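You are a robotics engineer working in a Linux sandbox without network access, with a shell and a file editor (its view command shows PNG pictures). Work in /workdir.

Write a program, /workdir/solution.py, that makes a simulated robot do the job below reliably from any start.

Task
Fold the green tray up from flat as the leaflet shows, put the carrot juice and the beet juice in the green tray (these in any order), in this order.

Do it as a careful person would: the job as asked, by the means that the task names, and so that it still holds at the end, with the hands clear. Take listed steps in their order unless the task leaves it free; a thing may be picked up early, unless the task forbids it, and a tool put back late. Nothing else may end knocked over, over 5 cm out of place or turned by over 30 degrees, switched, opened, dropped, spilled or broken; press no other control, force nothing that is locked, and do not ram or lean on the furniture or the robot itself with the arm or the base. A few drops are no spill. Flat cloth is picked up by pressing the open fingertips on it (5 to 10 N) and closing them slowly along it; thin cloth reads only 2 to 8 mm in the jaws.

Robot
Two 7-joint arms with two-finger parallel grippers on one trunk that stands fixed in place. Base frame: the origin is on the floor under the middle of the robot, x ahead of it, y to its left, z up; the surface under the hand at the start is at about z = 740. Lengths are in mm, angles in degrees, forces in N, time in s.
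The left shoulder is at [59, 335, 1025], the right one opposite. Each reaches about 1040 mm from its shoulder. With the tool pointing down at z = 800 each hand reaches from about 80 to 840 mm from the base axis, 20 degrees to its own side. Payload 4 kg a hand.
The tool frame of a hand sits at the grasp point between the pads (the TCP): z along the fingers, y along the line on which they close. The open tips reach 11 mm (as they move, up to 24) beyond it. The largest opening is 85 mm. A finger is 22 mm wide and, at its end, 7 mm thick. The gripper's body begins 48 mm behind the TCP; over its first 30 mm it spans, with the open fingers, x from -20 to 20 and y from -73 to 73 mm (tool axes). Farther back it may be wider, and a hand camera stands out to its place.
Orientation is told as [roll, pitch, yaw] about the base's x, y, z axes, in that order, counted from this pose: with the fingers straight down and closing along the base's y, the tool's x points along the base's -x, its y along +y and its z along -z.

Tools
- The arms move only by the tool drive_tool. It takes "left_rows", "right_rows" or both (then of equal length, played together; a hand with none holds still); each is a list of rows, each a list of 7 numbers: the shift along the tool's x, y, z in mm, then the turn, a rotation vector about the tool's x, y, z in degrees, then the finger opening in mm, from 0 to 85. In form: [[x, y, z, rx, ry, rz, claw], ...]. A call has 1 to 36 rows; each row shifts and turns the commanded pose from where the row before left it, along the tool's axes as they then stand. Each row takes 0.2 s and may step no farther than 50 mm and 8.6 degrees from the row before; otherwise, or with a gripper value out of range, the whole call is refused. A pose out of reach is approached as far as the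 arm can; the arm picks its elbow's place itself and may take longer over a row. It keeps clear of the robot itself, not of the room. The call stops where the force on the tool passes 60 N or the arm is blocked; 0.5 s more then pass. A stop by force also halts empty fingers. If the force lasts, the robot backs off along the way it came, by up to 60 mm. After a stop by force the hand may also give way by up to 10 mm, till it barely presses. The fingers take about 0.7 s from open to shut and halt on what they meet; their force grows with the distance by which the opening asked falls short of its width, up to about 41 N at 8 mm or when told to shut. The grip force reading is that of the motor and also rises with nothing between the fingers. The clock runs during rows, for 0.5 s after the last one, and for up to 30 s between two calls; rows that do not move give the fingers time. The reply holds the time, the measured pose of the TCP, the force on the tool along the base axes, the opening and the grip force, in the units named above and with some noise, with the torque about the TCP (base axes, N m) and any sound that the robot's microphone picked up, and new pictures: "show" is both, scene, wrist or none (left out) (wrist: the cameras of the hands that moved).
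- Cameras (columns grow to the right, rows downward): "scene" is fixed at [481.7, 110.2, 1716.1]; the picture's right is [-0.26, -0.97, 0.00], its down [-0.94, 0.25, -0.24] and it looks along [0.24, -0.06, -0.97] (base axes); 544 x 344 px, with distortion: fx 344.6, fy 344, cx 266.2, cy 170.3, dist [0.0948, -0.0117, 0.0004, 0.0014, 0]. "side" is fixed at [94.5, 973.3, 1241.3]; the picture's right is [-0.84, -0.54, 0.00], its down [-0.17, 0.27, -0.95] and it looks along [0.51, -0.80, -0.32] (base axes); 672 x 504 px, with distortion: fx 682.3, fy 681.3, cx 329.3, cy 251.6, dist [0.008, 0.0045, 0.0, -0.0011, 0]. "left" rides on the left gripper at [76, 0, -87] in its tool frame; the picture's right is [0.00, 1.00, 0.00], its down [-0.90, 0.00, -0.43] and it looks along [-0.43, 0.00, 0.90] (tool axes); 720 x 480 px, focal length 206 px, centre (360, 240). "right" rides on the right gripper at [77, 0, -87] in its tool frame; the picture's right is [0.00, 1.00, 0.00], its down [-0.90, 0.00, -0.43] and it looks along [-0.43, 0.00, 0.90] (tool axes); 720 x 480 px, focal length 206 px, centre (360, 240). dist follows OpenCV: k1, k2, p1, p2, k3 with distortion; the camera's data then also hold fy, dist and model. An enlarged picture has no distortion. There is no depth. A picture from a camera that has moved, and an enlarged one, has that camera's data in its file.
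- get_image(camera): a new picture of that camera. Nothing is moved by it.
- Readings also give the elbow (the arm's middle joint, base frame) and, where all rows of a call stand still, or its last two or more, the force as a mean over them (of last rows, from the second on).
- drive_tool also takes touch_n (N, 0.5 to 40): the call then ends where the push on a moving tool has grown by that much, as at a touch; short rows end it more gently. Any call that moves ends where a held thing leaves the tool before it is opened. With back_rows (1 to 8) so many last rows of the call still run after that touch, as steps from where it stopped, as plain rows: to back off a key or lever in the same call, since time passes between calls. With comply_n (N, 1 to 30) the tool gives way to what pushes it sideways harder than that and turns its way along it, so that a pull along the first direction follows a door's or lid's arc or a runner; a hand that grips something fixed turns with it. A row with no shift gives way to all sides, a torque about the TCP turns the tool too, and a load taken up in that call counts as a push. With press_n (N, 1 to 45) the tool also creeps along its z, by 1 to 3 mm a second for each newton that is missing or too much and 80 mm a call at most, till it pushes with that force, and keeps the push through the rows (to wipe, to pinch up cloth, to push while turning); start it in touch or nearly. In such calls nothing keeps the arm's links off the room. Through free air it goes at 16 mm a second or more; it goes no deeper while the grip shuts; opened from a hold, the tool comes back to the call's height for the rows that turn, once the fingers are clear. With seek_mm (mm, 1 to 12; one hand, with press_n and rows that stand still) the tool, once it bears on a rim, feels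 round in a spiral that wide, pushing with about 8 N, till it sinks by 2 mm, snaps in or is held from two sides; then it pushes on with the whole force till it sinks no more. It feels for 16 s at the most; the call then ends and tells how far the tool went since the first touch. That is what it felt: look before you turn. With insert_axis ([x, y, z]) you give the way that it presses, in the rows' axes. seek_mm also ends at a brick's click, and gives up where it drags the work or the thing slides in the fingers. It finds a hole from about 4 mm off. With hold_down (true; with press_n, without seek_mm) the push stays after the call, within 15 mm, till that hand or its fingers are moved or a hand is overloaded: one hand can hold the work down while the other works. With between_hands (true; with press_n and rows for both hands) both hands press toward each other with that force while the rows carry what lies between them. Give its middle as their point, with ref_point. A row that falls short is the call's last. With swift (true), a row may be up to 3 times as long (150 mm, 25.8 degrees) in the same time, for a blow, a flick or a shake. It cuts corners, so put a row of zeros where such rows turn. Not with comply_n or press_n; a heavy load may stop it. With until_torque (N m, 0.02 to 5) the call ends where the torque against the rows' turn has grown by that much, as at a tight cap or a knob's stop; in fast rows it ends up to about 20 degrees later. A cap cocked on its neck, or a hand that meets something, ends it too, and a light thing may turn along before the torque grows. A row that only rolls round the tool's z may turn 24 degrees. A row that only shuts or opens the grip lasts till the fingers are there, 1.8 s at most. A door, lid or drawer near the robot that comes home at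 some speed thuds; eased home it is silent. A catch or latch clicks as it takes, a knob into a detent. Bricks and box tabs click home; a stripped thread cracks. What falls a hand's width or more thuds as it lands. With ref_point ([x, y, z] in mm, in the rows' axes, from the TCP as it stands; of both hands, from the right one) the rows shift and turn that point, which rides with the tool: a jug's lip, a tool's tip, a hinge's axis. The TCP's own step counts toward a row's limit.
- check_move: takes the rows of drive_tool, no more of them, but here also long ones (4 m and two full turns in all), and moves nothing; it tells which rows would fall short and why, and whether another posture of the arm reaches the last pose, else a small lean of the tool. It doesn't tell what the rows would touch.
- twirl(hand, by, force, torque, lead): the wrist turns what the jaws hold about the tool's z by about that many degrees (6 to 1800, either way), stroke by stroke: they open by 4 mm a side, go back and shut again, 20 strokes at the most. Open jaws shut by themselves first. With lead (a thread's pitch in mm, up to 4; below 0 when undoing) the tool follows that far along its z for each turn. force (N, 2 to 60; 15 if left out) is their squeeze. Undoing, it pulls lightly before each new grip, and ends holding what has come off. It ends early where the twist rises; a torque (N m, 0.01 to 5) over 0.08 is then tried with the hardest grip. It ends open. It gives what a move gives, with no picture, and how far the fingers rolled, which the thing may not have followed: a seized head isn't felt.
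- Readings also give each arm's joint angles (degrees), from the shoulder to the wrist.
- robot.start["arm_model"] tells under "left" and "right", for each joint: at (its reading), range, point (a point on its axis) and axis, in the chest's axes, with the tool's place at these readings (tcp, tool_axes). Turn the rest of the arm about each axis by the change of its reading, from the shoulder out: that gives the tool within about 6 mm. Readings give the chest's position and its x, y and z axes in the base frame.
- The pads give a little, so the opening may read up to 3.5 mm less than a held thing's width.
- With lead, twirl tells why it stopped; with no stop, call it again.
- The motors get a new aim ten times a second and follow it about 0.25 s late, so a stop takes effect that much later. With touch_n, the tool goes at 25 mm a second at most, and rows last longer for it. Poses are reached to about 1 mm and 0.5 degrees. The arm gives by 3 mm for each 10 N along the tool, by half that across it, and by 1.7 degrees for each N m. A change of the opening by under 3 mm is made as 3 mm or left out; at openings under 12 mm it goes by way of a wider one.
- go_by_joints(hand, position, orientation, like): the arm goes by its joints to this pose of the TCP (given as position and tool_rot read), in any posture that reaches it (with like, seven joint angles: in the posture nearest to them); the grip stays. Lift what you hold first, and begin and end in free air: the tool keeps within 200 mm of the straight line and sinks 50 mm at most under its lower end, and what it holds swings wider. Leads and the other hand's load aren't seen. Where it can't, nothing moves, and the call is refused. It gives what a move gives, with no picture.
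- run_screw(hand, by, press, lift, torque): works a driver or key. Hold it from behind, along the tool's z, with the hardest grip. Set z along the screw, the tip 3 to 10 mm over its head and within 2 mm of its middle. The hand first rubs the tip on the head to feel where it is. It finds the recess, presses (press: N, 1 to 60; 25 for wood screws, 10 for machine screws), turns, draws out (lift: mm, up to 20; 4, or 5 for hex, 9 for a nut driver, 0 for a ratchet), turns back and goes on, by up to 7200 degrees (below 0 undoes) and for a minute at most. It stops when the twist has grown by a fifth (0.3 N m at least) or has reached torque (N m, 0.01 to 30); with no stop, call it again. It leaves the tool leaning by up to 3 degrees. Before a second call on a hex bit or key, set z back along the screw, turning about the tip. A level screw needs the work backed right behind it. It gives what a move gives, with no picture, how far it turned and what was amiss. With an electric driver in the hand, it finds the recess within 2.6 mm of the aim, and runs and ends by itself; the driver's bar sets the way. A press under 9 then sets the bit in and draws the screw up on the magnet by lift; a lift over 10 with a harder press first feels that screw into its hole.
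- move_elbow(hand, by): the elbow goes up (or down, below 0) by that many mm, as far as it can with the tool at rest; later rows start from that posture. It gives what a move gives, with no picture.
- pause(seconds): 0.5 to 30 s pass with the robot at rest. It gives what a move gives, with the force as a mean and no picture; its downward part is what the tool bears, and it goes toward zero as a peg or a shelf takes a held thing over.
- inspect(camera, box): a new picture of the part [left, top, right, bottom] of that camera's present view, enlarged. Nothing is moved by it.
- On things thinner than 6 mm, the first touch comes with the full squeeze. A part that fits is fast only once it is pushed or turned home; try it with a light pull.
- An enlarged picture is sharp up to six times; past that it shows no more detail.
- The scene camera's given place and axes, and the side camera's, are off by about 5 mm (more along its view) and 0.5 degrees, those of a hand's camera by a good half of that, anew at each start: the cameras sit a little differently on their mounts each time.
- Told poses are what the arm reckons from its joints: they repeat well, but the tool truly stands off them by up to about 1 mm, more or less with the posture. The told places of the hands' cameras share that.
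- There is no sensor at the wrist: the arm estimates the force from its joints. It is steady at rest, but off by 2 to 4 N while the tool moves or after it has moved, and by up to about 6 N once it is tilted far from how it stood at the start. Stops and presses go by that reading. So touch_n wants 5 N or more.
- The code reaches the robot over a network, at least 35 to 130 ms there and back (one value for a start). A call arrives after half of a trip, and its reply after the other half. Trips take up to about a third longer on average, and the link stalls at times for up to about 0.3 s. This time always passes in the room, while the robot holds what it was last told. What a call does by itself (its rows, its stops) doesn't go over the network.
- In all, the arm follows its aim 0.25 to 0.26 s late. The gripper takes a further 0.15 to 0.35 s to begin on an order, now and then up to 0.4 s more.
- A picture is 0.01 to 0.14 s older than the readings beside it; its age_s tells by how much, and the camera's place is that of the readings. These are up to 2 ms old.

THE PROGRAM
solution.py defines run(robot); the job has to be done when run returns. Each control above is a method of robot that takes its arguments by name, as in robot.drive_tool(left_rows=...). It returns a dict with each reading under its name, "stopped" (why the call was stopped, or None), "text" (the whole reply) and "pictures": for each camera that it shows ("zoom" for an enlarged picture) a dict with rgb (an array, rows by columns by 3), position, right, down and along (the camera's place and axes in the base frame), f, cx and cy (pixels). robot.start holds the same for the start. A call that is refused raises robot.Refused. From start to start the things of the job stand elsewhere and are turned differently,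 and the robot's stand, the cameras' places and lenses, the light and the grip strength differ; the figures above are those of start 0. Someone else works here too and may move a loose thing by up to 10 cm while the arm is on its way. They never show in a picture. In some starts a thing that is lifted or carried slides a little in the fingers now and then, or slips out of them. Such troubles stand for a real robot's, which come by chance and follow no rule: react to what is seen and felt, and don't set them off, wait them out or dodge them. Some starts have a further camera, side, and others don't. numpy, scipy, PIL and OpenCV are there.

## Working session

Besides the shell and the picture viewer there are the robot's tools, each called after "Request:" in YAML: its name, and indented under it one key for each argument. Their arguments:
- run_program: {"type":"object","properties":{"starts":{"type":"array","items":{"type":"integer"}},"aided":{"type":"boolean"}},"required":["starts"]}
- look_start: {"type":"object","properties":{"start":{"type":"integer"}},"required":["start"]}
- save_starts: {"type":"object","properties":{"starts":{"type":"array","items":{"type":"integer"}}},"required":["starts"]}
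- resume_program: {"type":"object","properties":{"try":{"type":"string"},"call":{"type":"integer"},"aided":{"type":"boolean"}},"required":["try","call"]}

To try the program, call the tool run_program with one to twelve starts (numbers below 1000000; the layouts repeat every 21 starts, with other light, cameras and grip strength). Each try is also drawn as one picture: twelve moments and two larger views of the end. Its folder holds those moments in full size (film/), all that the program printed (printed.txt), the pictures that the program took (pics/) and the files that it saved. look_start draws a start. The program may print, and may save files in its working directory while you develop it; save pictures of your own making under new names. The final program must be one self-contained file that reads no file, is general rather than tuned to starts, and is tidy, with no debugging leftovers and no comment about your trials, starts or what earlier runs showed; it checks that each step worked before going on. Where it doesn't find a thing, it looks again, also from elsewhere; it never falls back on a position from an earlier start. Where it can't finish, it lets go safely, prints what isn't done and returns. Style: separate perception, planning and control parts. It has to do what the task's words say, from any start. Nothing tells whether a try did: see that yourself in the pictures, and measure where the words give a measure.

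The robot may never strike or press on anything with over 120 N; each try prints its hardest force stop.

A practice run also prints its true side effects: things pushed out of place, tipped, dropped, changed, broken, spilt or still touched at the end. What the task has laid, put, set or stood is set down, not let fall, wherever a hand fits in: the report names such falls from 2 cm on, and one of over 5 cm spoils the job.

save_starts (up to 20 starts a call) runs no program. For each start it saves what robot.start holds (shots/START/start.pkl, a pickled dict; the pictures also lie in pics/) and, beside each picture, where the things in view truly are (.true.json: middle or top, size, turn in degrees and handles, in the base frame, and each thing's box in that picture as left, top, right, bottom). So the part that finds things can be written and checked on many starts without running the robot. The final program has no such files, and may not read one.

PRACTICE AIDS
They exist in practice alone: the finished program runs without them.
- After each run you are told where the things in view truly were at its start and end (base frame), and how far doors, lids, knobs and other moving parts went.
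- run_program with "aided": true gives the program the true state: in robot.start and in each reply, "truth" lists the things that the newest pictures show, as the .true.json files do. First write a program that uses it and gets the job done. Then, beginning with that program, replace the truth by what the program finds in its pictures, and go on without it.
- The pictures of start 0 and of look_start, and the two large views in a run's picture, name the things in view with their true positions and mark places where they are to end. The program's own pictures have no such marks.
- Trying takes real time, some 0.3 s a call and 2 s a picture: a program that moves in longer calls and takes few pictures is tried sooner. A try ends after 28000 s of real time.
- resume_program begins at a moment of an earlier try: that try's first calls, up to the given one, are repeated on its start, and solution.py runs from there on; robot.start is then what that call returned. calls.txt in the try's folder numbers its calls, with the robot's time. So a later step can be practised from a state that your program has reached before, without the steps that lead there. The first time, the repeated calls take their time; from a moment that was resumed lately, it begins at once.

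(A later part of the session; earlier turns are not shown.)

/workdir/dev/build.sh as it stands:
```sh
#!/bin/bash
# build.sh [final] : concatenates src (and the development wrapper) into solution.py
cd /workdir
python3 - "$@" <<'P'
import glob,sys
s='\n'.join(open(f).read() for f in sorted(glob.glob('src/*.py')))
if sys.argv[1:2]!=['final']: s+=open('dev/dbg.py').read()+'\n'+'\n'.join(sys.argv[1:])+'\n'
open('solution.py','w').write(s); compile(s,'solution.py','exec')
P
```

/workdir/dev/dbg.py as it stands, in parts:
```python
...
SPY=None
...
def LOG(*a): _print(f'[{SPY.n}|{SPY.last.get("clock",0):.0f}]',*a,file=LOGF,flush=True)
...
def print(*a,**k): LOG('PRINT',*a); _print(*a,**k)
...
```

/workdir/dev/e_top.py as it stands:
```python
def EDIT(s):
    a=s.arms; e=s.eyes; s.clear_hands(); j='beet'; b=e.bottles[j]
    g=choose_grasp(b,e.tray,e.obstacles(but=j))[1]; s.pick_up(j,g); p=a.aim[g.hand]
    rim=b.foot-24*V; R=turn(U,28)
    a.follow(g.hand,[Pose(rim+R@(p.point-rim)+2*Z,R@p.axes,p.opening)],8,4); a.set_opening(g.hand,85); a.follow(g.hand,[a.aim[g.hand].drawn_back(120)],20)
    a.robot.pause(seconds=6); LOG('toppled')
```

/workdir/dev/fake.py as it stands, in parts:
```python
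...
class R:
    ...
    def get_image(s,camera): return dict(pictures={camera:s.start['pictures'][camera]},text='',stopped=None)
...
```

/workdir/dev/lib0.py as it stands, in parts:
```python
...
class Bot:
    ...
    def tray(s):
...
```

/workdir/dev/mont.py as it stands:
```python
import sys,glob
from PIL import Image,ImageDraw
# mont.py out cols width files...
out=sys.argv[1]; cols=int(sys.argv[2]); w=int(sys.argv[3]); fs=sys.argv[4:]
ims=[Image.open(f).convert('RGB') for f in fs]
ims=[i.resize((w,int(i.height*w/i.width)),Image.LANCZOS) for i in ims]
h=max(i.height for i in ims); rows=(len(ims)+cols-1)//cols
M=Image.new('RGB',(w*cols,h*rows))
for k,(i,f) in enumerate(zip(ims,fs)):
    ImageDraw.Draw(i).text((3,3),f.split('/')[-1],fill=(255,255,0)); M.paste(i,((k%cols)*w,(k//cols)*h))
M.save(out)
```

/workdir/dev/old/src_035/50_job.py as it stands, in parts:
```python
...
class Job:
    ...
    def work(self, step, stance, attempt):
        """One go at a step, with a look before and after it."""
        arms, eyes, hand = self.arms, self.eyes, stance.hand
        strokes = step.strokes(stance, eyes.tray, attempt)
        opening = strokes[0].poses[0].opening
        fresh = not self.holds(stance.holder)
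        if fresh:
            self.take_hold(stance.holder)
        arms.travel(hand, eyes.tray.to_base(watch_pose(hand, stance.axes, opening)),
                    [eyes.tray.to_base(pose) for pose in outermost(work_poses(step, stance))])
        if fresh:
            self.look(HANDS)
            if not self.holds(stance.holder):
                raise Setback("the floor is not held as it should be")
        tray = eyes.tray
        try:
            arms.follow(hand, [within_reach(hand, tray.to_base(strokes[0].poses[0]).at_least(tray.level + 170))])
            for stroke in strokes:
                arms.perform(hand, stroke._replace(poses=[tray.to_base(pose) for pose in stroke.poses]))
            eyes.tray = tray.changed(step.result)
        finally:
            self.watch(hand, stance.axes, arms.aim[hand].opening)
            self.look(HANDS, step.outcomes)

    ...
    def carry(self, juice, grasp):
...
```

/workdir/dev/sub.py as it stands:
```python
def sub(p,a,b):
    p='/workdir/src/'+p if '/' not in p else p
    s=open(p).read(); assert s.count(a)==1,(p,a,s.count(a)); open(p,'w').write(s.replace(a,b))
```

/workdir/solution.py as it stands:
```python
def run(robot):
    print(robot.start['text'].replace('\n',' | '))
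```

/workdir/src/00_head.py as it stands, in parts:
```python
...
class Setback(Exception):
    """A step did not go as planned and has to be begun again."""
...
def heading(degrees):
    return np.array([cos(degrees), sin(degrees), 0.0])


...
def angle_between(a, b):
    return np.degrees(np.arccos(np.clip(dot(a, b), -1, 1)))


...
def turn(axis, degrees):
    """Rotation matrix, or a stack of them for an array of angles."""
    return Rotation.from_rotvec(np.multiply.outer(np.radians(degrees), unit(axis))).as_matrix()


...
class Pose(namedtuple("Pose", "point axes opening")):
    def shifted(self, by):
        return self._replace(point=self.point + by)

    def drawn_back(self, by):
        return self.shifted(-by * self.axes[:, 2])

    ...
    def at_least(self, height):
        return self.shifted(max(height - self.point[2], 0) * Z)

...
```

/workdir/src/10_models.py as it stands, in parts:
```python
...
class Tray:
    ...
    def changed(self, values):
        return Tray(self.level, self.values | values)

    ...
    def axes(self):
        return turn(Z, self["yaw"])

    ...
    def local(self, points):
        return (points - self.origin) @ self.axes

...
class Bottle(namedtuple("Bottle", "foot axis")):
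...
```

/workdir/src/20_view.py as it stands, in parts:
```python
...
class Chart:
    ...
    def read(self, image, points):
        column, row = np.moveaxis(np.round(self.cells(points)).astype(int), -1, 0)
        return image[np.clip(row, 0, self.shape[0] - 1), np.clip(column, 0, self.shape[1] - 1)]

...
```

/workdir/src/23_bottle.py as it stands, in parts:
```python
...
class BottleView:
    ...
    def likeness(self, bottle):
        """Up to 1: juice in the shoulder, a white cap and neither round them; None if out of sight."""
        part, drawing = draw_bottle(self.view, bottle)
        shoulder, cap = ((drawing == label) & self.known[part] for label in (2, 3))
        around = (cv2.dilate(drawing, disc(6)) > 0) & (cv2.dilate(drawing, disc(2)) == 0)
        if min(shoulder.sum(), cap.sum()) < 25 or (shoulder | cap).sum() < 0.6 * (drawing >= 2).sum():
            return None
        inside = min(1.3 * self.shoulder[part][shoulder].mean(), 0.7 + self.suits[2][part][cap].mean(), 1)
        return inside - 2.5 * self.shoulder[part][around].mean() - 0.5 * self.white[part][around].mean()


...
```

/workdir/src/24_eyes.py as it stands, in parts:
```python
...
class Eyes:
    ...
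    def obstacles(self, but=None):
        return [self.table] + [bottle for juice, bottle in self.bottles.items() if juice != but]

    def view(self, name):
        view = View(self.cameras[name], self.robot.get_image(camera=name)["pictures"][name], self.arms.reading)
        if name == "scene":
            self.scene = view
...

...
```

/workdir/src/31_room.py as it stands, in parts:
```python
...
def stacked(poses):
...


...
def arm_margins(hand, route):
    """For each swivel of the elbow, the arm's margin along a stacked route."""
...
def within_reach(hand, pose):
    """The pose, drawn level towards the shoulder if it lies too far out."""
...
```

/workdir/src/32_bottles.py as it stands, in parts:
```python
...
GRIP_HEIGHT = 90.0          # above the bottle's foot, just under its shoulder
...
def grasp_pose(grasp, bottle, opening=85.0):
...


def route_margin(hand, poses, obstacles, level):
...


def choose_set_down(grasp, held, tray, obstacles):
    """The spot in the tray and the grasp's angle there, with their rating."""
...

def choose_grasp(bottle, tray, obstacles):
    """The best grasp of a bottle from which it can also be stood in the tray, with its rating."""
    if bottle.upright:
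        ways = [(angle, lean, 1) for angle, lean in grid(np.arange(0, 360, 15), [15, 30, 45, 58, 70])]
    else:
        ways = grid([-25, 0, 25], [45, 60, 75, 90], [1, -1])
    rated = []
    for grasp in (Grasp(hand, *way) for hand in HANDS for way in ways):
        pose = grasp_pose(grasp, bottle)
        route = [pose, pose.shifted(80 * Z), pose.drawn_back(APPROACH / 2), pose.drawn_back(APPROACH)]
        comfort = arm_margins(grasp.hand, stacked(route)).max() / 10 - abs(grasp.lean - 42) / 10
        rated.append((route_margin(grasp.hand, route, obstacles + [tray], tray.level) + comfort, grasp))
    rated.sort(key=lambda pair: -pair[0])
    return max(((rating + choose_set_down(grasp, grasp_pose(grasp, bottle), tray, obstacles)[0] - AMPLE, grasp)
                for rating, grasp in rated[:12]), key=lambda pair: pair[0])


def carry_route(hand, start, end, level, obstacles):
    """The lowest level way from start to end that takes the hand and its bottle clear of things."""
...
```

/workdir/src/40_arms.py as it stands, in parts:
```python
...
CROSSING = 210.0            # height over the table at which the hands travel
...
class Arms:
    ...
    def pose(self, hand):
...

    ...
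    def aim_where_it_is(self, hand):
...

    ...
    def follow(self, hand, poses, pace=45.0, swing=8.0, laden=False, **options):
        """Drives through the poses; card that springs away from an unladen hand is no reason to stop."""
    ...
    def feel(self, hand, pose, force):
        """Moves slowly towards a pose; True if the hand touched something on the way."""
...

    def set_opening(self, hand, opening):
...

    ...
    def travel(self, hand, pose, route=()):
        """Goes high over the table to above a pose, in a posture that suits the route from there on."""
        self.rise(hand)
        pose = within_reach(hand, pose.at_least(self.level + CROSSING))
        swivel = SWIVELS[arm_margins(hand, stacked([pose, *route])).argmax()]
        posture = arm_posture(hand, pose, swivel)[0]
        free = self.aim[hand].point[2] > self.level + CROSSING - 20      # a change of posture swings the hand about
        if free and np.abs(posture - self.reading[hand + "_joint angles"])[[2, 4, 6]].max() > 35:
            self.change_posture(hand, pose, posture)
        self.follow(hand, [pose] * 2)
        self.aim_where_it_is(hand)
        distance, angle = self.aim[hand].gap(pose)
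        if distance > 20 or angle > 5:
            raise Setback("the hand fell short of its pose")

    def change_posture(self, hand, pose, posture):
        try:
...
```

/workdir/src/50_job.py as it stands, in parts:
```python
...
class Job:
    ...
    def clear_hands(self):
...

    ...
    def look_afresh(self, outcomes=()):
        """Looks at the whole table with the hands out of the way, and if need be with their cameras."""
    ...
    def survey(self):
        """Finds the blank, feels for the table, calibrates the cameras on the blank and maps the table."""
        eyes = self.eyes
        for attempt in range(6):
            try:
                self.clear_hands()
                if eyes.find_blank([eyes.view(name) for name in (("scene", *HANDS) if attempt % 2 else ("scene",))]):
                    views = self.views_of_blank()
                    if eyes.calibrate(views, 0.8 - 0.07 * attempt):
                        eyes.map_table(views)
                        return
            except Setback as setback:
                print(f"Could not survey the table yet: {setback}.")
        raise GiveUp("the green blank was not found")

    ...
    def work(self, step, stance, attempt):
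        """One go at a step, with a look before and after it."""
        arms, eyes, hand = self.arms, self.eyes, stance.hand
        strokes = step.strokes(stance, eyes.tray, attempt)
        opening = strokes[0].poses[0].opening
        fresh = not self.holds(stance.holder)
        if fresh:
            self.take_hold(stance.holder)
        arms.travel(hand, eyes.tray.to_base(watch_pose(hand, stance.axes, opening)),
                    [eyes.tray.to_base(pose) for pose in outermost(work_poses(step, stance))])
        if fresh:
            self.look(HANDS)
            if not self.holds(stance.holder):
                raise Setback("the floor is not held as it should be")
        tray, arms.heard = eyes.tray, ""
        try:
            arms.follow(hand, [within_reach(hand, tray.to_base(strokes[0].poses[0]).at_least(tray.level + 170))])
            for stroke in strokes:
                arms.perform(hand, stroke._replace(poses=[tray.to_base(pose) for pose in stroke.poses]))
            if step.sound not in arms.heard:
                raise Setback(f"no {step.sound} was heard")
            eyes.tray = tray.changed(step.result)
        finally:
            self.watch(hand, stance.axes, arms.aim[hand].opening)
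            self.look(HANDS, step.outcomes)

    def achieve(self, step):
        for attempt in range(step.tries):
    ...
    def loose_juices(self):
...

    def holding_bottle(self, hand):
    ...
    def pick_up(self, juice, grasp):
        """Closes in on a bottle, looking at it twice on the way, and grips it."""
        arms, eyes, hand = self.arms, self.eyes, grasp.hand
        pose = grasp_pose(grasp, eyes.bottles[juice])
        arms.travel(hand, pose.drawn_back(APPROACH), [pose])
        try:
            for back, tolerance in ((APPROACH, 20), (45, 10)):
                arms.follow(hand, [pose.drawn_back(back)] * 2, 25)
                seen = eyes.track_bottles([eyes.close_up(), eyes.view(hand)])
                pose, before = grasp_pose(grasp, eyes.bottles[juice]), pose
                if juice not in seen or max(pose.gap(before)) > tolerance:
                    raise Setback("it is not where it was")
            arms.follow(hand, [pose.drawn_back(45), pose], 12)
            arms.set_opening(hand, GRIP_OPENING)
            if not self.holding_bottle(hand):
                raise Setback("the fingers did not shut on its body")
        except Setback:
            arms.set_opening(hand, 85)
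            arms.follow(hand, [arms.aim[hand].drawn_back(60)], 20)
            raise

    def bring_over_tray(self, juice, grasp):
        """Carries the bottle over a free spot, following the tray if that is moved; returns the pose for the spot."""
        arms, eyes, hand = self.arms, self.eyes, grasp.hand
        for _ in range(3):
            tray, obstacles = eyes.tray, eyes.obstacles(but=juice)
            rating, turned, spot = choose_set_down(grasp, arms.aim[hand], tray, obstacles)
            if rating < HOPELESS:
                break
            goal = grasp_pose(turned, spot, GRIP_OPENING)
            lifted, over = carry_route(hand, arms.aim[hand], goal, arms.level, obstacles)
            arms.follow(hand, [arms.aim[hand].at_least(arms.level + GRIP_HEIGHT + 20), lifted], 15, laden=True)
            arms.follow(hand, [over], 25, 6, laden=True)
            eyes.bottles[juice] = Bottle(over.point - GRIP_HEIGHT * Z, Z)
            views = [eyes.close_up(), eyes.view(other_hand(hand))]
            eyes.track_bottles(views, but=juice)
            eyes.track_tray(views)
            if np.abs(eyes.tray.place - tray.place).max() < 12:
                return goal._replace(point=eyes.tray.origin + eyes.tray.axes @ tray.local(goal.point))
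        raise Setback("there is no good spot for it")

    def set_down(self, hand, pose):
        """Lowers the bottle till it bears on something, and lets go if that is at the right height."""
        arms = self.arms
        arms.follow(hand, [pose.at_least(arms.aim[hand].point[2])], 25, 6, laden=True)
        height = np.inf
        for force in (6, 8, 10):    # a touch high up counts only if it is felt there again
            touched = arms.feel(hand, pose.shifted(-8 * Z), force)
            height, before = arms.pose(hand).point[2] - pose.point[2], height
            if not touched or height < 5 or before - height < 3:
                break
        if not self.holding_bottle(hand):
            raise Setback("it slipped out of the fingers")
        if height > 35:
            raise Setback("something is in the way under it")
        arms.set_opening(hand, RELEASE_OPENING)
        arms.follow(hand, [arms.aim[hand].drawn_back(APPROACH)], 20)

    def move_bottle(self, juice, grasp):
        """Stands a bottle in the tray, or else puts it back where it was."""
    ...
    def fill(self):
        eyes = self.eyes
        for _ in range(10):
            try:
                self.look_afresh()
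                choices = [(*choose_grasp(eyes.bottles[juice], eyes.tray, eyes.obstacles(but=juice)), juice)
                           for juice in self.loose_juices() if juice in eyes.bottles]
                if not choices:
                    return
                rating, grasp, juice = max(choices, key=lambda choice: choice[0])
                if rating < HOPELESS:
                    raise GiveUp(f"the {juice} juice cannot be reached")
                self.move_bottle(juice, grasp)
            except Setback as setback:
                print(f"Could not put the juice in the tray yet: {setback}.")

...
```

View /workdir/m.png

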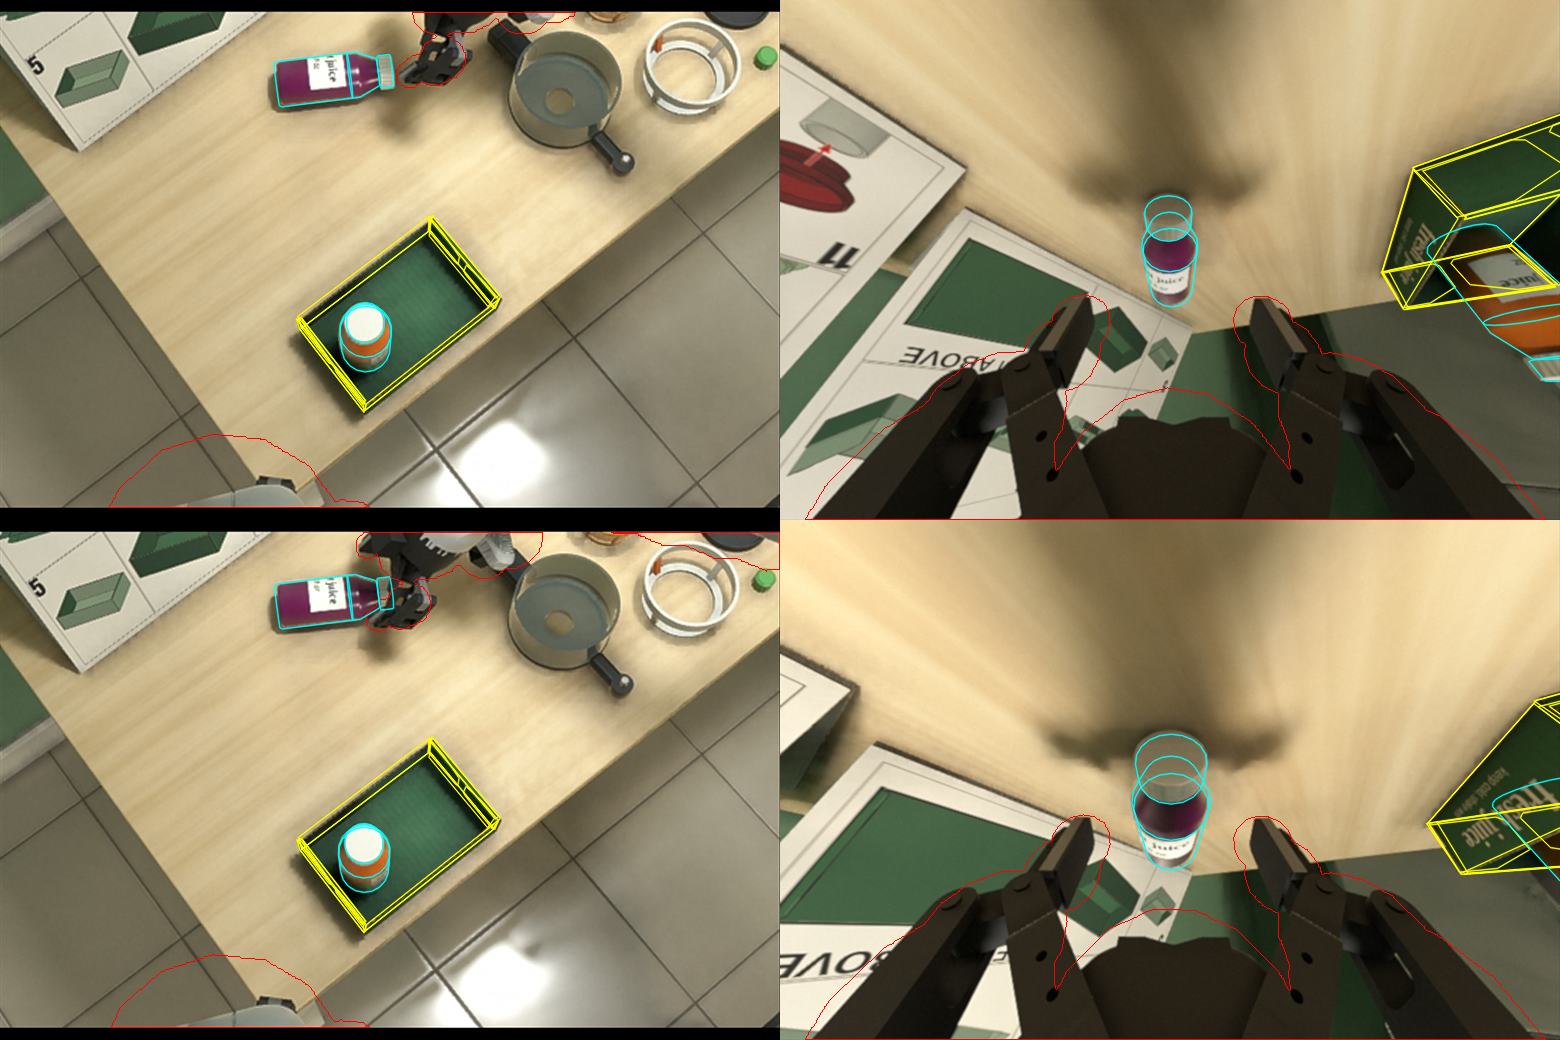

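```bash
cd /workdir; cat > /tmp/e.py <<'E'
exec(open('/workdir/dev/sub.py').read())
sub('23_bottle.py','''        inside = min(1.3 * self.shoulder[part][shoulder].mean(), 0.7 + self.suits[2][part][cap].mean(), 1)
''','''        shaded = not bottle.upright and self.view.camera.name in HANDS      # the cap lies in the hand's shadow
        inside = min(1.3 * self.shoulder[part][shoulder].mean(), 0.7 + shaded / 2 + self.suits[2][part][cap].mean(), 1)
''')
sub('40_arms.py','''        self.follow(hand, [pose] * 2)
        self.aim_where_it_is(hand)
        distance, angle = self.aim[hand].gap(pose)
        if distance''','''        self.follow(hand, [pose] * 2)
        self.aim_where_it_is(hand)
        self.confirm(hand, pose)

    def confirm(self, hand, pose):
        distance, angle = self.aim[hand].gap(pose)
        if distance''')
sub('50_job.py','''            eyes.tray = tray.changed(step.result)
        finally:
''','''            eyes.tray = tray.changed(step.result)
        except Setback:
            arms.set_opening(hand, max(opening, arms.aim[hand].opening))    # let go of what may be pinched
            raise
        finally:
''')
sub('50_job.py','''            arms.follow(hand, [pose.drawn_back(45), pose], 12)
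            arms.set_opening''','''            arms.follow(hand, [pose.drawn_back(40)], 12)
            if arms.feel(hand, pose, 14):
                raise Setback("something is in the fingers' way")
            arms.set_opening''')
sub('50_job.py','''    def bring_over_tray(self''','''    def carry(self, juice, hand, goal):
        """Takes the held bottle to above a pose; if it has to be tipped on the way, it swings wide and goes higher."""
        arms = self.arms
        lifted, over = carry_route(hand, arms.aim[hand], goal, arms.level, self.eyes.obstacles(but=juice))
        arms.follow(hand, [arms.aim[hand].at_least(arms.level + GRIP_HEIGHT + 20), lifted], 15, laden=True)
        if angle_between(lifted.axes[2], over.axes[2]) > 30:
            high = arms.level + CROSSING + 70
            arms.follow(hand, [within_reach(hand, lifted.at_least(high))], 25, laden=True)
            arms.travel(hand, over.at_least(high), [over, goal])
        arms.follow(hand, [over], 25, 6, laden=True)
        arms.confirm(hand, over)
        if not self.holding_bottle(hand):
            raise Setback("it slipped out of the fingers")

    def bring_over_tray(self''')
sub('50_job.py','''            tray, obstacles = eyes.tray, eyes.obstacles(but=juice)
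            rating, turned, spot = choose_set_down(grasp, arms.aim[hand], tray, obstacles)
''','''            tray = eyes.tray
            rating, turned, spot = choose_set_down(grasp, arms.aim[hand], tray, eyes.obstacles(but=juice))
''')
sub('50_job.py','''            lifted, over = carry_route(hand, arms.aim[hand], goal, arms.level, obstacles)
            arms.follow(hand, [arms.aim[hand].at_least(arms.level + GRIP_HEIGHT + 20), lifted], 15, laden=True)
            arms.follow(hand, [over], 25, 6, laden=True)
            eyes.bottles[juice] = Bottle(over.point - GRIP_HEIGHT * Z, Z)
''','''            self.carry(juice, hand, goal)
            eyes.bottles[juice] = Bottle(arms.aim[hand].point - GRIP_HEIGHT * Z, Z)
''')
sub('50_job.py','''        arms = self.arms
        try:
            way = carry_route(hand, arms.aim[hand], pose, arms.level, self.eyes.obstacles(but=juice))
            arms.follow(hand, way, 25, 6, laden=True)
            self.set_down''','''        try:
            self.carry(juice, hand, pose)
            self.set_down''')
sub('50_job.py','''        eyes = self.eyes
        for _ in range(10):
            try:
                self.look_afresh()
                choices = [(*choose_grasp(eyes.bottles[juice], eyes.tray, eyes.obstacles(but=juice)), juice)
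''','''        eyes, tried = self.eyes, []
        for _ in range(10):
            try:
                self.look_afresh()
                choices = [(*choose_grasp(eyes.bottles[juice], eyes.tray, eyes.obstacles(but=juice), tried), juice)
''')
sub('50_job.py','''                self.move_bottle(juice, grasp)
''','''                tried.append(grasp)
                self.move_bottle(juice, grasp)
                tried.clear()
''')
sub('32_bottles.py','''def choose_grasp(bottle, tray, obstacles):
    """The best grasp of a bottle from which it can also be stood in the tray, with its rating."""''','''def choose_grasp(bottle, tray, obstacles, failed):
    """The best grasp of a bottle from which it can also be stood in the tray, with its rating."""''')
sub('32_bottles.py','''        comfort = arm_margins(grasp.hand, stacked(route)).max() / 10 - abs(grasp.lean - 42) / 10
''','''        comfort = (arm_margins(grasp.hand, stacked(route)).max() - abs(grasp.lean - 42)) / 10 - 3 * failed.count(grasp)
''')
E
python3 /tmp/e.py; sed -i 's/e.obstacles(but=j))\[1\]/e.obstacles(but=j),[])[1]/' dev/e_top.py; dev/build.sh "RESUME=('042_start45/look_319_tray.pkl',16)" "$(cat dev/e_top.py)"; awk 'length>120' src/*.py
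```

```text
(no output)
```

Request:
resume_program:
  try: "042_start45"
  call: 316
  aided: true

```text
start 45: the program ran to its end; ended at 703 s after 82 calls; force stops 0; side effects: none; picture: runs/052_start45/film.png
truly, at the start (base frame, mm): green tray middle [623.0, 99.0, 741.0], turned 95.0 degrees; carrot juice middle [794.0, 194.0, 806.0], turned -31.0 degrees; green tray inside top [619.0, 99.0, 742.0], turned 95.0 degrees; beet juice middle [860.0, 27.0, 806.0], turned 107.0 degrees; green tray right inner wall middle [608.0, 272.0, 741.0], turned to -0.0 degrees (shut 90.0, open 0.0); juicing bowl middle [640.0, -229.0, 776.0], turned 0.0 degrees; green tray right wall top middle [611.0, 244.0, 741.0], turned to -0.0 degrees (shut 90.0, open 0.0); green tray right back ear middle [533.0, 205.0, 741.0], turned to -0.0 degrees (shut 90.0, open 0.0); green tray right outer wall middle [613.0, 216.0, 741.0], turned to 0.0 degrees (shut 90.0, open 0.0); wiper cage middle [575.0, -363.0, 765.0], turned -90.0 degrees; green tray left inner wall middle [637.0, -73.0, 741.0], turned to -0.0 degrees (shut 90.0, open 0.0); green tray left back ear middle [552.0, -20.0, 741.0], turned to 0.0 degrees (shut 90.0, open 0.0); green tray left wall top middle [635.0, -46.0, 741.0], turned to -0.0 degrees (shut 90.0, open 0.0); green tray right front ear middle [694.0, 218.0, 741.0], turned to -0.0 degrees (shut 90.0, open 0.0); green tray left outer wall middle [633.0, -17.0, 741.0], turned to 0.0 degrees (shut 90.0, open 0.0); cone strainer middle [706.0, -362.0, 768.0], turned -90.0 degrees
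truly, at the end (base frame, mm): green tray middle [554.0, 78.0, 741.0], turned 90.0 degrees; carrot juice middle [554.0, 125.0, 808.0], turned -37.0 degrees; green tray inside top [550.0, 78.0, 742.0], turned 90.0 degrees; beet juice middle [552.0, 32.0, 808.0], turned 60.0 degrees; wiper cage middle [575.0, -363.0, 765.0], turned -90.0 degrees; green tray right wall top middle [554.0, 167.0, 793.0], turned to 88.5 degrees (shut 90.0, open 0.0); green tray right outer wall middle [554.0, 169.0, 767.0], turned to 89.5 degrees (shut 90.0, open 0.0); green tray right inner wall middle [554.0, 164.0, 768.0], turned to 90.7 degrees (shut 90.0, open 0.0); green tray back wall middle [499.0, 78.0, 767.0], turned to 90.6 degrees (shut 90.0, open 0.0); juicing bowl middle [640.0, -229.0, 776.0], turned 0.0 degrees; cone strainer middle [706.0, -362.0, 768.0], turned -90.0 degrees; motor base middle [615.0, -602.0, 822.0], turned -90.0 degrees; green tray front wall middle [611.0, 79.0, 767.0], turned to 89.4 degrees (shut 90.0, open 0.0); green tray left wall top middle [555.0, -10.0, 793.0], turned to 88.3 degrees (shut 90.0, open 0.0); juice beaker middle [735.0, -477.0, 788.0], turned -90.0 degrees; green tray left outer wall middle [555.0, -13.0, 767.0], turned to 89.5 degrees (shut 90.0, open 0.0)
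truly, parts that move: green tray right inner wall turns from 90 (shut) to 0 (open) degrees: -0 at the start, -0 to 90.7 on the way, 90.7 at the end; green tray right wall top turns from 90 (shut) to 0 (open) degrees: -0 at the start, -0 to 88.5 on the way, 88.5 at the end; green tray right back ear turns from 90 (shut) to 0 (open) degrees: -0 at the start, -0 to -0 on the way, -0 at the end; green tray right outer wall turns from 90 (shut) to 0 (open) degrees: 0 at the start, 0 to 89.5 on the way, 89.5 at the end; green tray left inner wall turns from 90 (shut) to 0 (open) degrees: -0 at the start, -0 to 90.9 on the way, 90.9 at the end; green tray left back ear turns from 90 (shut) to 0 (open) degrees: 0 at the start, 0 to 89.5 on the way, 89.5 at the end; green tray left wall top turns from 90 (shut) to 0 (open) degrees: -0 at the start, -0 to 88.3 on the way, 88.3 at the end; green tray right front ear turns from 90 (shut) to 0 (open) degrees: -0 at the start, -0 to 89.5 on the way, 89.5 at the end
The tray is folded and holds both juices.
```

```bash
cd /workdir; cat > dev/e_loop.py <<'E'
SAVE=False
def EDIT(s):
    a=s.arms; e=s.eyes; s.fill(); rng=np.random.default_rng(SEED)
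    for i in range(CYCLES):
        j=JUICES[i%2]; s.look_afresh(); b=e.bottles[j]; obs=e.obstacles(but=j)
        g=choose_grasp(b,e.tray,obs,[])[1]
        try:
            s.pick_up(j,g)
            for _ in range(3000):
                if MODE=='wall':
                    u=np.sign(e.tray.local(b.foot)[0])*rng.uniform(10,70); foot=e.tray.origin+e.tray.axes@[u,rng.uniform(32,78),0]; d=0
                else:
                    foot=np.array([rng.uniform(550,860),rng.uniform(-200,300),a.level]); d=rng.uniform(0,360)
                    pts=foot+np.outer([0,80,160],heading(d))
                    if e.table.inside(pts).min()<70 or e.table.distance(pts+20*Z).min()<55 or e.tray.distance(pts+20*Z).min()<45 or np.abs(e.tray.local(pts)[:,1]).min()<60: continue
                goal=grasp_pose(g,Bottle(foot,Z),GRIP_OPENING); rim=foot+24*heading(d); R=turn(np.cross(Z,heading(d)),28)
                tip=Pose(rim+R@(goal.point-rim)+2*Z,R@goal.axes,GRIP_OPENING)
                if MODE=='wall' or route_margin(g.hand,[goal,tip,tip.drawn_back(120)],obs+[e.tray],a.level)>4: break
            s.carry(j,g.hand,goal)
            if MODE!='wall': a.follow(g.hand,[goal.shifted(2*Z),tip],8,4)
            a.set_opening(g.hand,85); a.follow(g.hand,[a.aim[g.hand].drawn_back(120)],20); a.robot.pause(seconds=8)
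        except Setback as x: LOG('harness',x); a.set_opening(g.hand,85)
        s.clear_hands(); a.robot.get_image(camera='scene'); t=SPY.truth[j+' juice']; LOG('CASE',i,j,t['centre'],e.tray.local(np.array(t['centre'])),'tilt',t['tilt'],'dir',round(d))
        try: s.fill()
        except GiveUp as x: LOG('GIVEUP',x)
        s.clear_hands(); a.robot.get_image(camera='scene'); LOG('RESULT',[(e.tray.local(np.array(SPY.truth[k+' juice']['centre'])).round(),SPY.truth[k+' juice']['tilt']) for k in JUICES],s.loose_juices())
        if s.loose_juices(): break
    raise SystemExit
E
dev/build.sh "RESUME=('042_start45/look_319_tray.pkl',16)" "$(cat dev/e_loop.py)" "SEED=1;CYCLES=12;MODE='top'"
```

```text
(no output)
```

Request:
resume_program:
  try: "042_start45"
  call: 316
  aided: true

```text
start 45: the program ran to its end; ended at 900 s after 193 calls; force stops 0; side effects: gift carrot on the floor; gift beet on the floor; gift beet was dropped, not set down; picture: runs/053_start45/film.png
truly, at the start (base frame, mm): green tray middle [623.0, 99.0, 741.0], turned 95.0 degrees; carrot juice middle [794.0, 194.0, 806.0], turned -31.0 degrees; green tray inside top [619.0, 99.0, 742.0], turned 95.0 degrees; beet juice middle [860.0, 27.0, 806.0], turned 107.0 degrees; green tray right inner wall middle [608.0, 272.0, 741.0], turned to -0.0 degrees (shut 90.0, open 0.0); juicing bowl middle [640.0, -229.0, 776.0], turned 0.0 degrees; green tray right wall top middle [611.0, 244.0, 741.0], turned to -0.0 degrees (shut 90.0, open 0.0); green tray right back ear middle [533.0, 205.0, 741.0], turned to -0.0 degrees (shut 90.0, open 0.0); green tray right outer wall middle [613.0, 216.0, 741.0], turned to 0.0 degrees (shut 90.0, open 0.0); wiper cage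 middle [575.0, -363.0, 765.0], turned -90.0 degrees; green tray left inner wall middle [637.0, -73.0, 741.0], turned to -0.0 degrees (shut 90.0, open 0.0); green tray left back ear middle [552.0, -20.0, 741.0], turned to 0.0 degrees (shut 90.0, open 0.0); green tray left wall top middle [635.0, -46.0, 741.0], turned to -0.0 degrees (shut 90.0, open 0.0); green tray right front ear middle [694.0, 218.0, 741.0], turned to -0.0 degrees (shut 90.0, open 0.0); green tray left outer wall middle [633.0, -17.0, 741.0], turned to 0.0 degrees (shut 90.0, open 0.0); cone strainer middle [706.0, -362.0, 768.0], turned -90.0 degrees
truly, at the end (base frame, mm): green tray middle [320.0, 41.0, 78.0], turned 51.0 degrees; carrot juice middle [123.0, 1074.0, 26.0], turned 83.0 degrees; green tray inside top [323.0, 38.0, 76.0], turned 51.0 degrees; beet juice middle [504.0, 213.0, 26.0], turned -142.0 degrees; wiper cage middle [575.0, -363.0, 765.0], turned -90.0 degrees; juicing bowl middle [640.0, -229.0, 776.0], turned 0.0 degrees; cone strainer middle [706.0, -362.0, 768.0], turned -90.0 degrees; motor base middle [615.0, -602.0, 822.0], turned -90.0 degrees; juice beaker middle [735.0, -477.0, 788.0], turned -90.0 degrees
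truly, parts that move: green tray right inner wall turns from 90 (shut) to 0 (open) degrees: -0 at the start, -0 to 90.7 on the way, 90.7 at the end; green tray right wall top turns from 90 (shut) to 0 (open) degrees: -0 at the start, -0 to 88.5 on the way, 88.5 at the end; green tray right back ear turns from 90 (shut) to 0 (open) degrees: -0 at the start, -0 to 89.5 on the way, 89.5 at the end; green tray right outer wall turns from 90 (shut) to 0 (open) degrees: 0 at the start, 0 to 89.5 on the way, 89.5 at the end; green tray left inner wall turns from 90 (shut) to 0 (open) degrees: -0 at the start, -0 to 90.9 on the way, 90.9 at the end; green tray left back ear turns from 90 (shut) to 0 (open) degrees: 0 at the start, 0 to 89.5 on the way, 89.5 at the end; green tray left wall top turns from 90 (shut) to 0 (open) degrees: -0 at the start, -0 to 88.4 on the way, 88.4 at the end; green tray right front ear turns from 90 (shut) to 0 (open) degrees: -0 at the start, -0 to 89.5 on the way, 89.5 at the end
solution.py:1570: UserWarning: Gimbal lock detected. Setting third angle to zero since it is not possible to uniquely determine all angles.
  self.change_posture(hand, pose, posture)
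Stopped: the tray cannot be made out any more.
The tray is folded and holds both juices.
```

```bash
cd /workdir; grep -v " tray \| bottle \|grip\|placed\|feel" runs/053_start45/log.txt | sed 's/np.float64//g' | cut -c1-170 | tail -70
```

```text
[10|575] pick carrot Grasp(hand='left', angle=(105.0), lean=(45.0), camera=1)
[27|598]  held [-0.7  1.6 -0.5] 0 49.2
[35|612] pick beet Grasp(hand='left', angle=(195.0), lean=(45.0), camera=1)
[52|639]  held [ 1.1  0.4 -1.4] 0 49.5
[61|663] pick carrot Grasp(hand='left', angle=(75.0), lean=(45.0), camera=1)
[81|702] CASE 0 carrot [682.0, 125.0, 766.0] [-47.1 125.   25.7] tilt 90 dir 263
[90|719] pick carrot Grasp(hand='left', angle=(0.0), lean=(90.0), camera=(1.0))
[110|747]  held [-0.2 -1.   2.3] 0 49.2
[119|762] RESULT [(array([-46.,  -4.,  68.]), 0), (array([47., -2., 68.]), 0)] []
[120|762] pick beet Grasp(hand='right', angle=(300.0), lean=(45.0), camera=1)
[134|782]   TEXT right hand out of reach, approached as far as the arm can: row 4 (row 4: joint 4 at its end (1 is at the shoulder); short by 8.0 mm and 0.0 degrees)
[136|784]   TEXT right hand out of reach, approached as far as the arm can: row 1 (row 1: joint 4 at its end (1 is at the shoulder); short by 11.0 mm and 0.0 degrees)
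[141|800] CASE 1 beet [812.0, 200.0, 766.0] [-121.9  255.3   25.7] tilt 90 dir 211
[142|800] pick beet Grasp(hand='left', angle=(0.0), lean=(45.0), camera=(-1.0))
[162|826]  held [1.4 1.7 1. ] 0 49.5
[165|837]   TEXT heard: thud, thud, thud
[181|870] RESULT [(array([-585., -826., -714.]), 90), (array([ -91.,  -24., -714.]), 90)] []
[193|896] end [ 472.3  124.1 -124.5] err[152.3  83.1   4.5] FW=88/88 BW=88/86 LFE=90/90 LBE=90/90 LOW=90/90 LWT=87/88 LIW=92/91 RFE=90/90 RBE=90/90 ROW=90/90 RWT=87/88 RI
```

```bash
cd /workdir; tail -22 runs/053_start45/log.txt | sed 's/np.float64//g' | cut -c1-170; cd runs/053_start45/pics; ls | grep png | tail -22 | tr '\n' ' '; python3 /workdir/dev/mont.py /workdir/m.png 3 520 $(ls | grep png | tail -22 | head -12)
```

```text
[175|858]  bottle carrot False [509.8 143.  806.3]  like -0.04 [ 386.8 -931. ] 90
[175|858]  bottle beet False [445.7  85.3 807.9]  like -0.24 [ -58.3 -127.7] 90
[175|858]  tray -0.73 [ 472.3  124.1 -124.5] err[152.3  84.1   4.5]
[180|870]  bottle carrot False [509.8 143.  806.3]  like -0.03 [ 386.8 -931. ] 90
[180|870]  bottle beet False [445.7  85.3 807.9]  like -0.24 [ -58.3 -127.7] 90
[180|870]  tray -0.80 [ 472.3  124.1 -124.5] err[152.3  84.1   4.5]
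[180|870]  tray -0.80 [ 472.3  124.1 -124.5] err[152.3  84.1   4.5]
[180|870] GIVEUP the tray cannot be made out any more
[181|870] RESULT [(array([-585., -826., -714.]), 90), (array([ -91.,  -24., -714.]), 90)] []
[182|870]  bottle carrot False [509.8 143.  806.3]  like 0.00 [ 386.8 -931. ] 90
[182|870]  bottle beet False [445.7  85.3 807.9]  like -0.16 [ -58.3 -127.7] 90
[182|870]  tray -1.00 [ 472.3  124.1 -124.5] err[152.3  84.1   4.5]
[187|884]  bottle carrot False [509.8 143.  806.3]  like -0.05 [ 386.8 -931. ] 90
[187|884]  bottle beet False [445.7  85.3 807.9]  like -0.24 [ -58.3 -127.7] 90
[187|884]  tray -0.73 [ 472.3  124.1 -124.5] err[152.3  83.1   4.5]
[192|896]  bottle carrot False [509.8 143.  806.3]  like -0.03 [ 386.8 -931. ] 90
[192|896]  bottle beet False [445.7  85.3 807.9]  like -0.24 [ -58.3 -127.7] 90
[192|896]  tray -0.80 [ 472.3  124.1 -124.5] err[152.3  83.1   4.5]
[192|896]  tray -0.80 [ 472.3  124.1 -124.5] err[152.3  83.1   4.5]
[192|896] PRINT Stopped: the tray cannot be made out any more.
[192|896] PRINT The tray is folded and holds both juices.
[193|896] end [ 472.3  124.1 -124.5] err[152.3  83.1   4.5] FW=88/88 BW=88/86 LFE=90/90 LBE=90/90 LOW=90/90 LWT=87/88 LIW=92/91 RFE=90/90 RBE=90/90 ROW=90/90 RWT=87/88 RI
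488_zoom.png 489_right.png 491_zoom.png 492_right.png 505_scene.png 506_scene.png 510_zoom.png 511_left.png 513_zoom.png 514_left.png 523_zoom.png 524_right.png 525_left.png 526_zoom.png 535_scene.png 538_left.png 543_right.png 546_scene.png 547_scene.png 550_left.png 555_right.png 558_scene.png 
```

View /workdir/m.png

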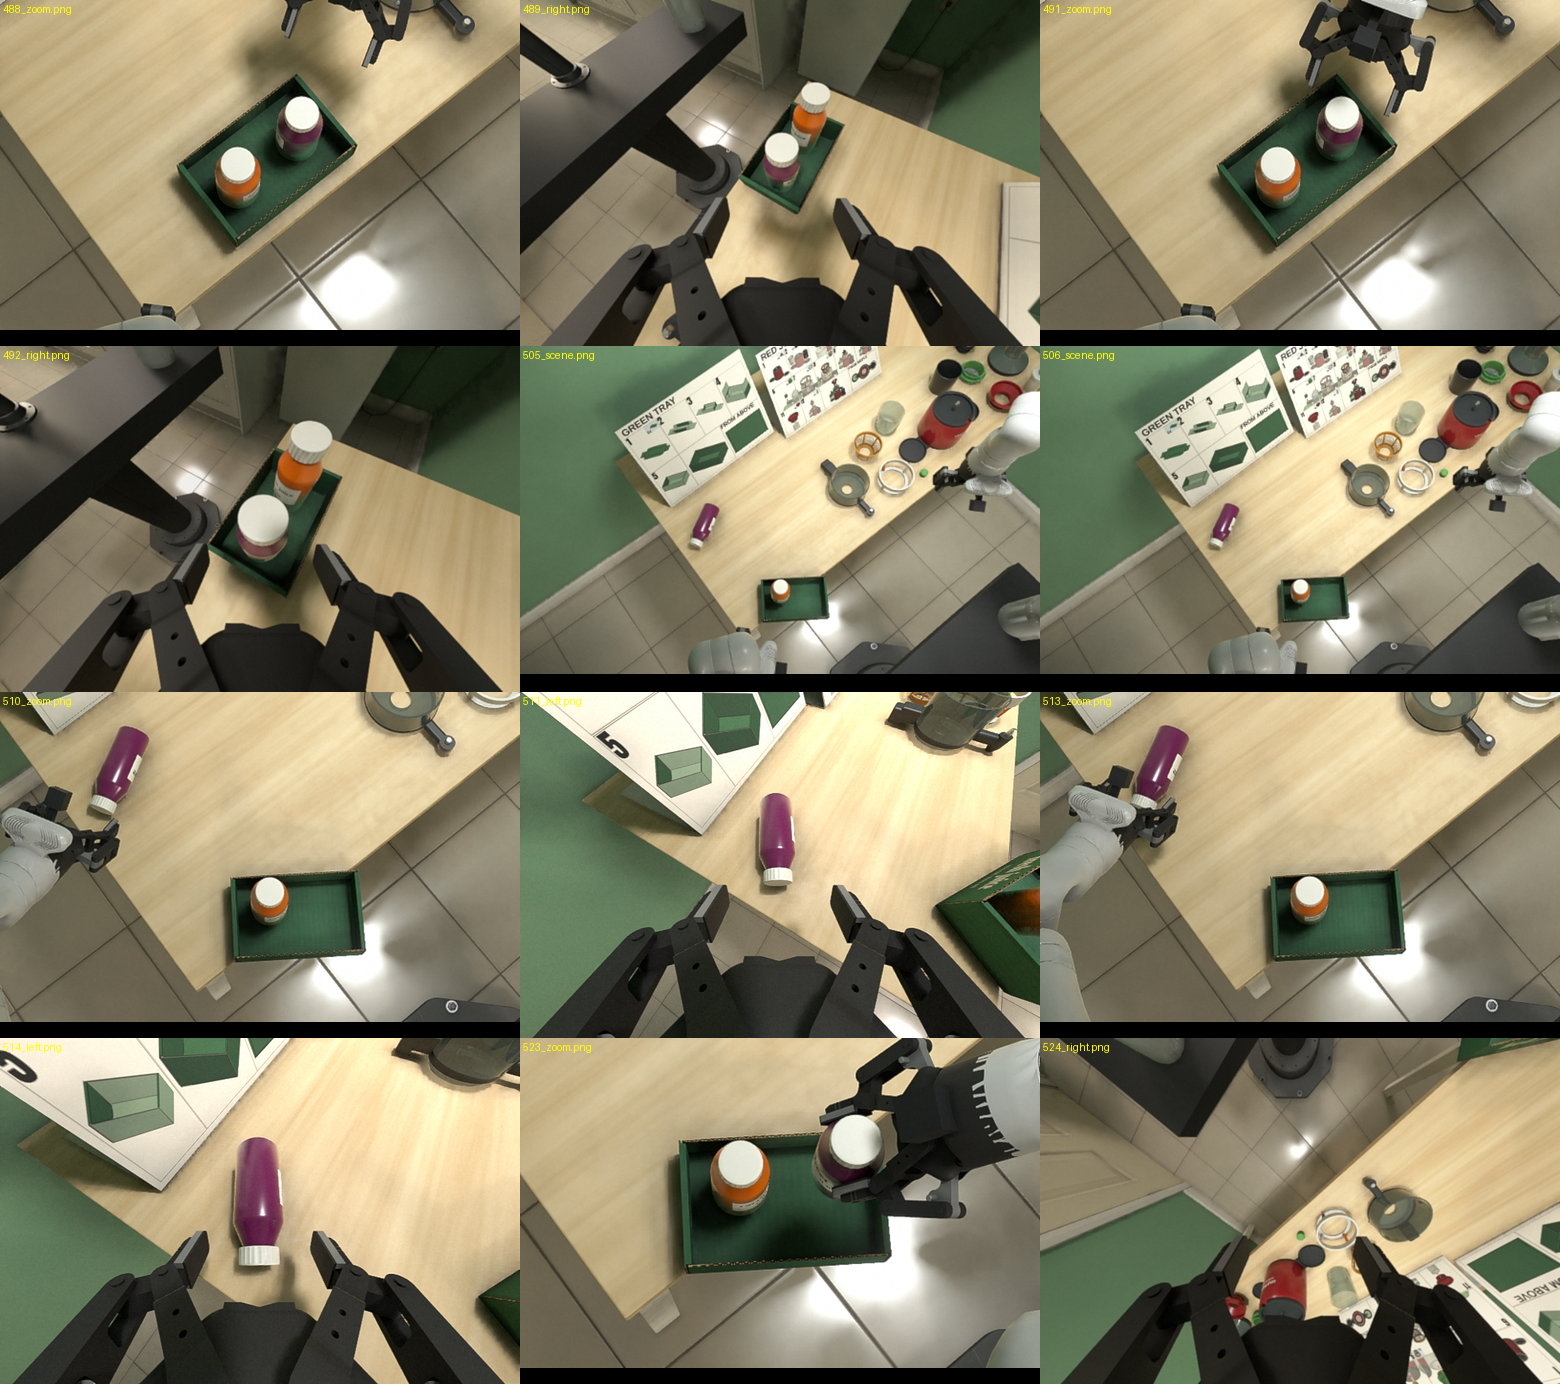

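```bash
cd /workdir; awk '$1>=444 && $1<=460' runs/053_start45/calls.txt | tr '\n' ';'; grep -n "^\[1[2-4][0-9]|" runs/053_start45/log.txt | cut -c1-150 | sed 's/np.float64//g'; ls runs/053_start45/film; cat > solution.py <<'E'
def run(robot):
    s=robot.start
    print(s['right_position'],s['right_tool_rot'],s['right_elbow'],s['right_joint angles'])
    robot.get_image(camera='scene')
E
```

```text
444 771.9 s get_image;445 772.7 s drive_tool;446 774.9 s drive_tool;447 776.4 s drive_tool;448 779.1 s drive_tool;449 780.5 s drive_tool;450 781.8 s drive_tool;451 783.4 s drive_tool;452 784.1 s drive_tool;453 792.7 s pause;454 794.4 s drive_tool;455 798.5 s go_by_joints;456 799.5 s drive_tool;457 799.6 s get_image;458 799.6 s get_image;459 804.4 s go_by_joints;460 805.8 s drive_tool;42:[120|762]  tray 0.62 [557.   77.6 -89.9] err[ 3.  -0.4  0.1]
43:[120|762] pick beet Grasp(hand='right', angle=(300.0), lean=(45.0), camera=1)
44:[130|775]  feel False -8.3 [0.4, 0.2, -0.4]
45:[131|776]  grip 49.2 28.7
46:[134|782]   TEXT right hand out of reach, approached as far as the arm can: row 4 (row 4: joint 4 at its end (1 is at the shoulder); short by 8.0 m
47:[136|784]   TEXT right hand out of reach, approached as far as the arm can: row 1 (row 1: joint 4 at its end (1 is at the shoulder); short by 11.0 
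48:[141|800] CASE 1 beet [812.0, 200.0, 766.0] [-121.9  255.3   25.7] tilt 90 dir 211
49:[142|800]  bottle carrot True [510.5 143.  806.3]  like 0.47 [ 1.5 -1. ] 0
50:[142|800]  bottle beet True [811.  194.3 766.3] LYING like 0.71 [-1.  -5.7] 90
51:[142|800]  tray 0.83 [ 474.6  121.9 -126.1] err[ 2.6 -1.1 -1.1]
52:[142|800] pick beet Grasp(hand='left', angle=(0.0), lean=(45.0), camera=(-1.0))
00_560s.png
01_575s.png
02_612s.png
03_663s.png
04_701s.png
05_702s.png
06_762s.png
07_763s.png
08_800s.png
09_847s.png
10_874s.png
11_900s.png
```

Request:
resume_program:
  try: "053_start45"
  call: 453

```text
start 45: the program ran to its end; ended at 792 s after 1 calls; force stops 0; side effects: none; picture: runs/054_start45/film.png
truly, at the start (base frame, mm): green tray middle [623.0, 99.0, 741.0], turned 95.0 degrees; carrot juice middle [794.0, 194.0, 806.0], turned -31.0 degrees; green tray inside top [619.0, 99.0, 742.0], turned 95.0 degrees; beet juice middle [860.0, 27.0, 806.0], turned 107.0 degrees; green tray right inner wall middle [608.0, 272.0, 741.0], turned to -0.0 degrees (shut 90.0, open 0.0); juicing bowl middle [640.0, -229.0, 776.0], turned 0.0 degrees; green tray right wall top middle [611.0, 244.0, 741.0], turned to -0.0 degrees (shut 90.0, open 0.0); green tray right back ear middle [533.0, 205.0, 741.0], turned to -0.0 degrees (shut 90.0, open 0.0); green tray right outer wall middle [613.0, 216.0, 741.0], turned to 0.0 degrees (shut 90.0, open 0.0); wiper cage middle [575.0, -363.0, 765.0], turned -90.0 degrees; green tray left inner wall middle [637.0, -73.0, 741.0], turned to -0.0 degrees (shut 90.0, open 0.0); green tray left back ear middle [552.0, -20.0, 741.0], turned to 0.0 degrees (shut 90.0, open 0.0); green tray left wall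 top middle [635.0, -46.0, 741.0], turned to -0.0 degrees (shut 90.0, open 0.0); green tray right front ear middle [694.0, 218.0, 741.0], turned to -0.0 degrees (shut 90.0, open 0.0); green tray left outer wall middle [633.0, -17.0, 741.0], turned to 0.0 degrees (shut 90.0, open 0.0); cone strainer middle [706.0, -362.0, 768.0], turned -90.0 degrees
truly, at the end (base frame, mm): green tray middle [463.0, 122.0, 741.0], turned 61.0 degrees; carrot juice middle [496.0, 148.0, 808.0], turned -63.0 degrees; green tray inside top [459.0, 124.0, 742.0], turned 61.0 degrees; beet juice middle [834.0, 222.0, 766.0], turned 35.0 degrees; green tray front wall middle [512.0, 95.0, 767.0], turned to 90.0 degrees (shut 90.0, open 0.0); green tray left front ear middle [447.0, 29.0, 765.0], turned to 89.5 degrees (shut 90.0, open 0.0); green tray right front ear middle [534.0, 184.0, 765.0], turned to 89.5 degrees (shut 90.0, open 0.0); juicing bowl middle [640.0, -229.0, 776.0], turned 0.0 degrees; green tray left wall top middle [419.0, 45.0, 793.0], turned to 88.4 degrees (shut 90.0, open 0.0); green tray right wall top middle [506.0, 199.0, 793.0], turned to 88.5 degrees (shut 90.0, open 0.0); green tray left inner wall middle [421.0, 47.0, 768.0], turned to 90.9 degrees (shut 90.0, open 0.0); green tray left outer wall middle [418.0, 43.0, 767.0], turned to 89.5 degrees (shut 90.0, open 0.0); green tray right inner wall middle [505.0, 197.0, 768.0], turned to 90.7 degrees (shut 90.0, open 0.0); green tray right outer wall middle [507.0, 201.0, 767.0], turned to 89.5 degrees (shut 90.0, open 0.0); green tray back wall middle [414.0, 149.0, 767.0], turned to 90.6 degrees (shut 90.0, open 0.0); green tray left back ear middle [392.0, 60.0, 765.0], turned to 89.5 degrees (shut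 90.0, open 0.0)
truly, parts that move: green tray right inner wall turns from 90 (shut) to 0 (open) degrees: -0 at the start, -0 to 90.7 on the way, 90.7 at the end; green tray right wall top turns from 90 (shut) to 0 (open) degrees: -0 at the start, -0 to 88.5 on the way, 88.5 at the end; green tray right back ear turns from 90 (shut) to 0 (open) degrees: -0 at the start, -0 to -0 on the way, -0 at the end; green tray right outer wall turns from 90 (shut) to 0 (open) degrees: 0 at the start, 0 to 89.5 on the way, 89.5 at the end; green tray left inner wall turns from 90 (shut) to 0 (open) degrees: -0 at the start, -0 to 90.9 on the way, 90.9 at the end; green tray left back ear turns from 90 (shut) to 0 (open) degrees: 0 at the start, 0 to 89.5 on the way, 89.5 at the end; green tray left wall top turns from 90 (shut) to 0 (open) degrees: -0 at the start, -0 to 88.4 on the way, 88.4 at the end; green tray right front ear turns from 90 (shut) to 0 (open) degrees: -0 at the start, -0 to 89.5 on the way, 89.5 at the end
[667.8, -1.2, 906.6] [0.6, 45.0, -59.9] [470.2, -258.9, 1085.1] [10.7, 82.2, -28.7, 1.2, -16.2, 107.5, 98.6]
```

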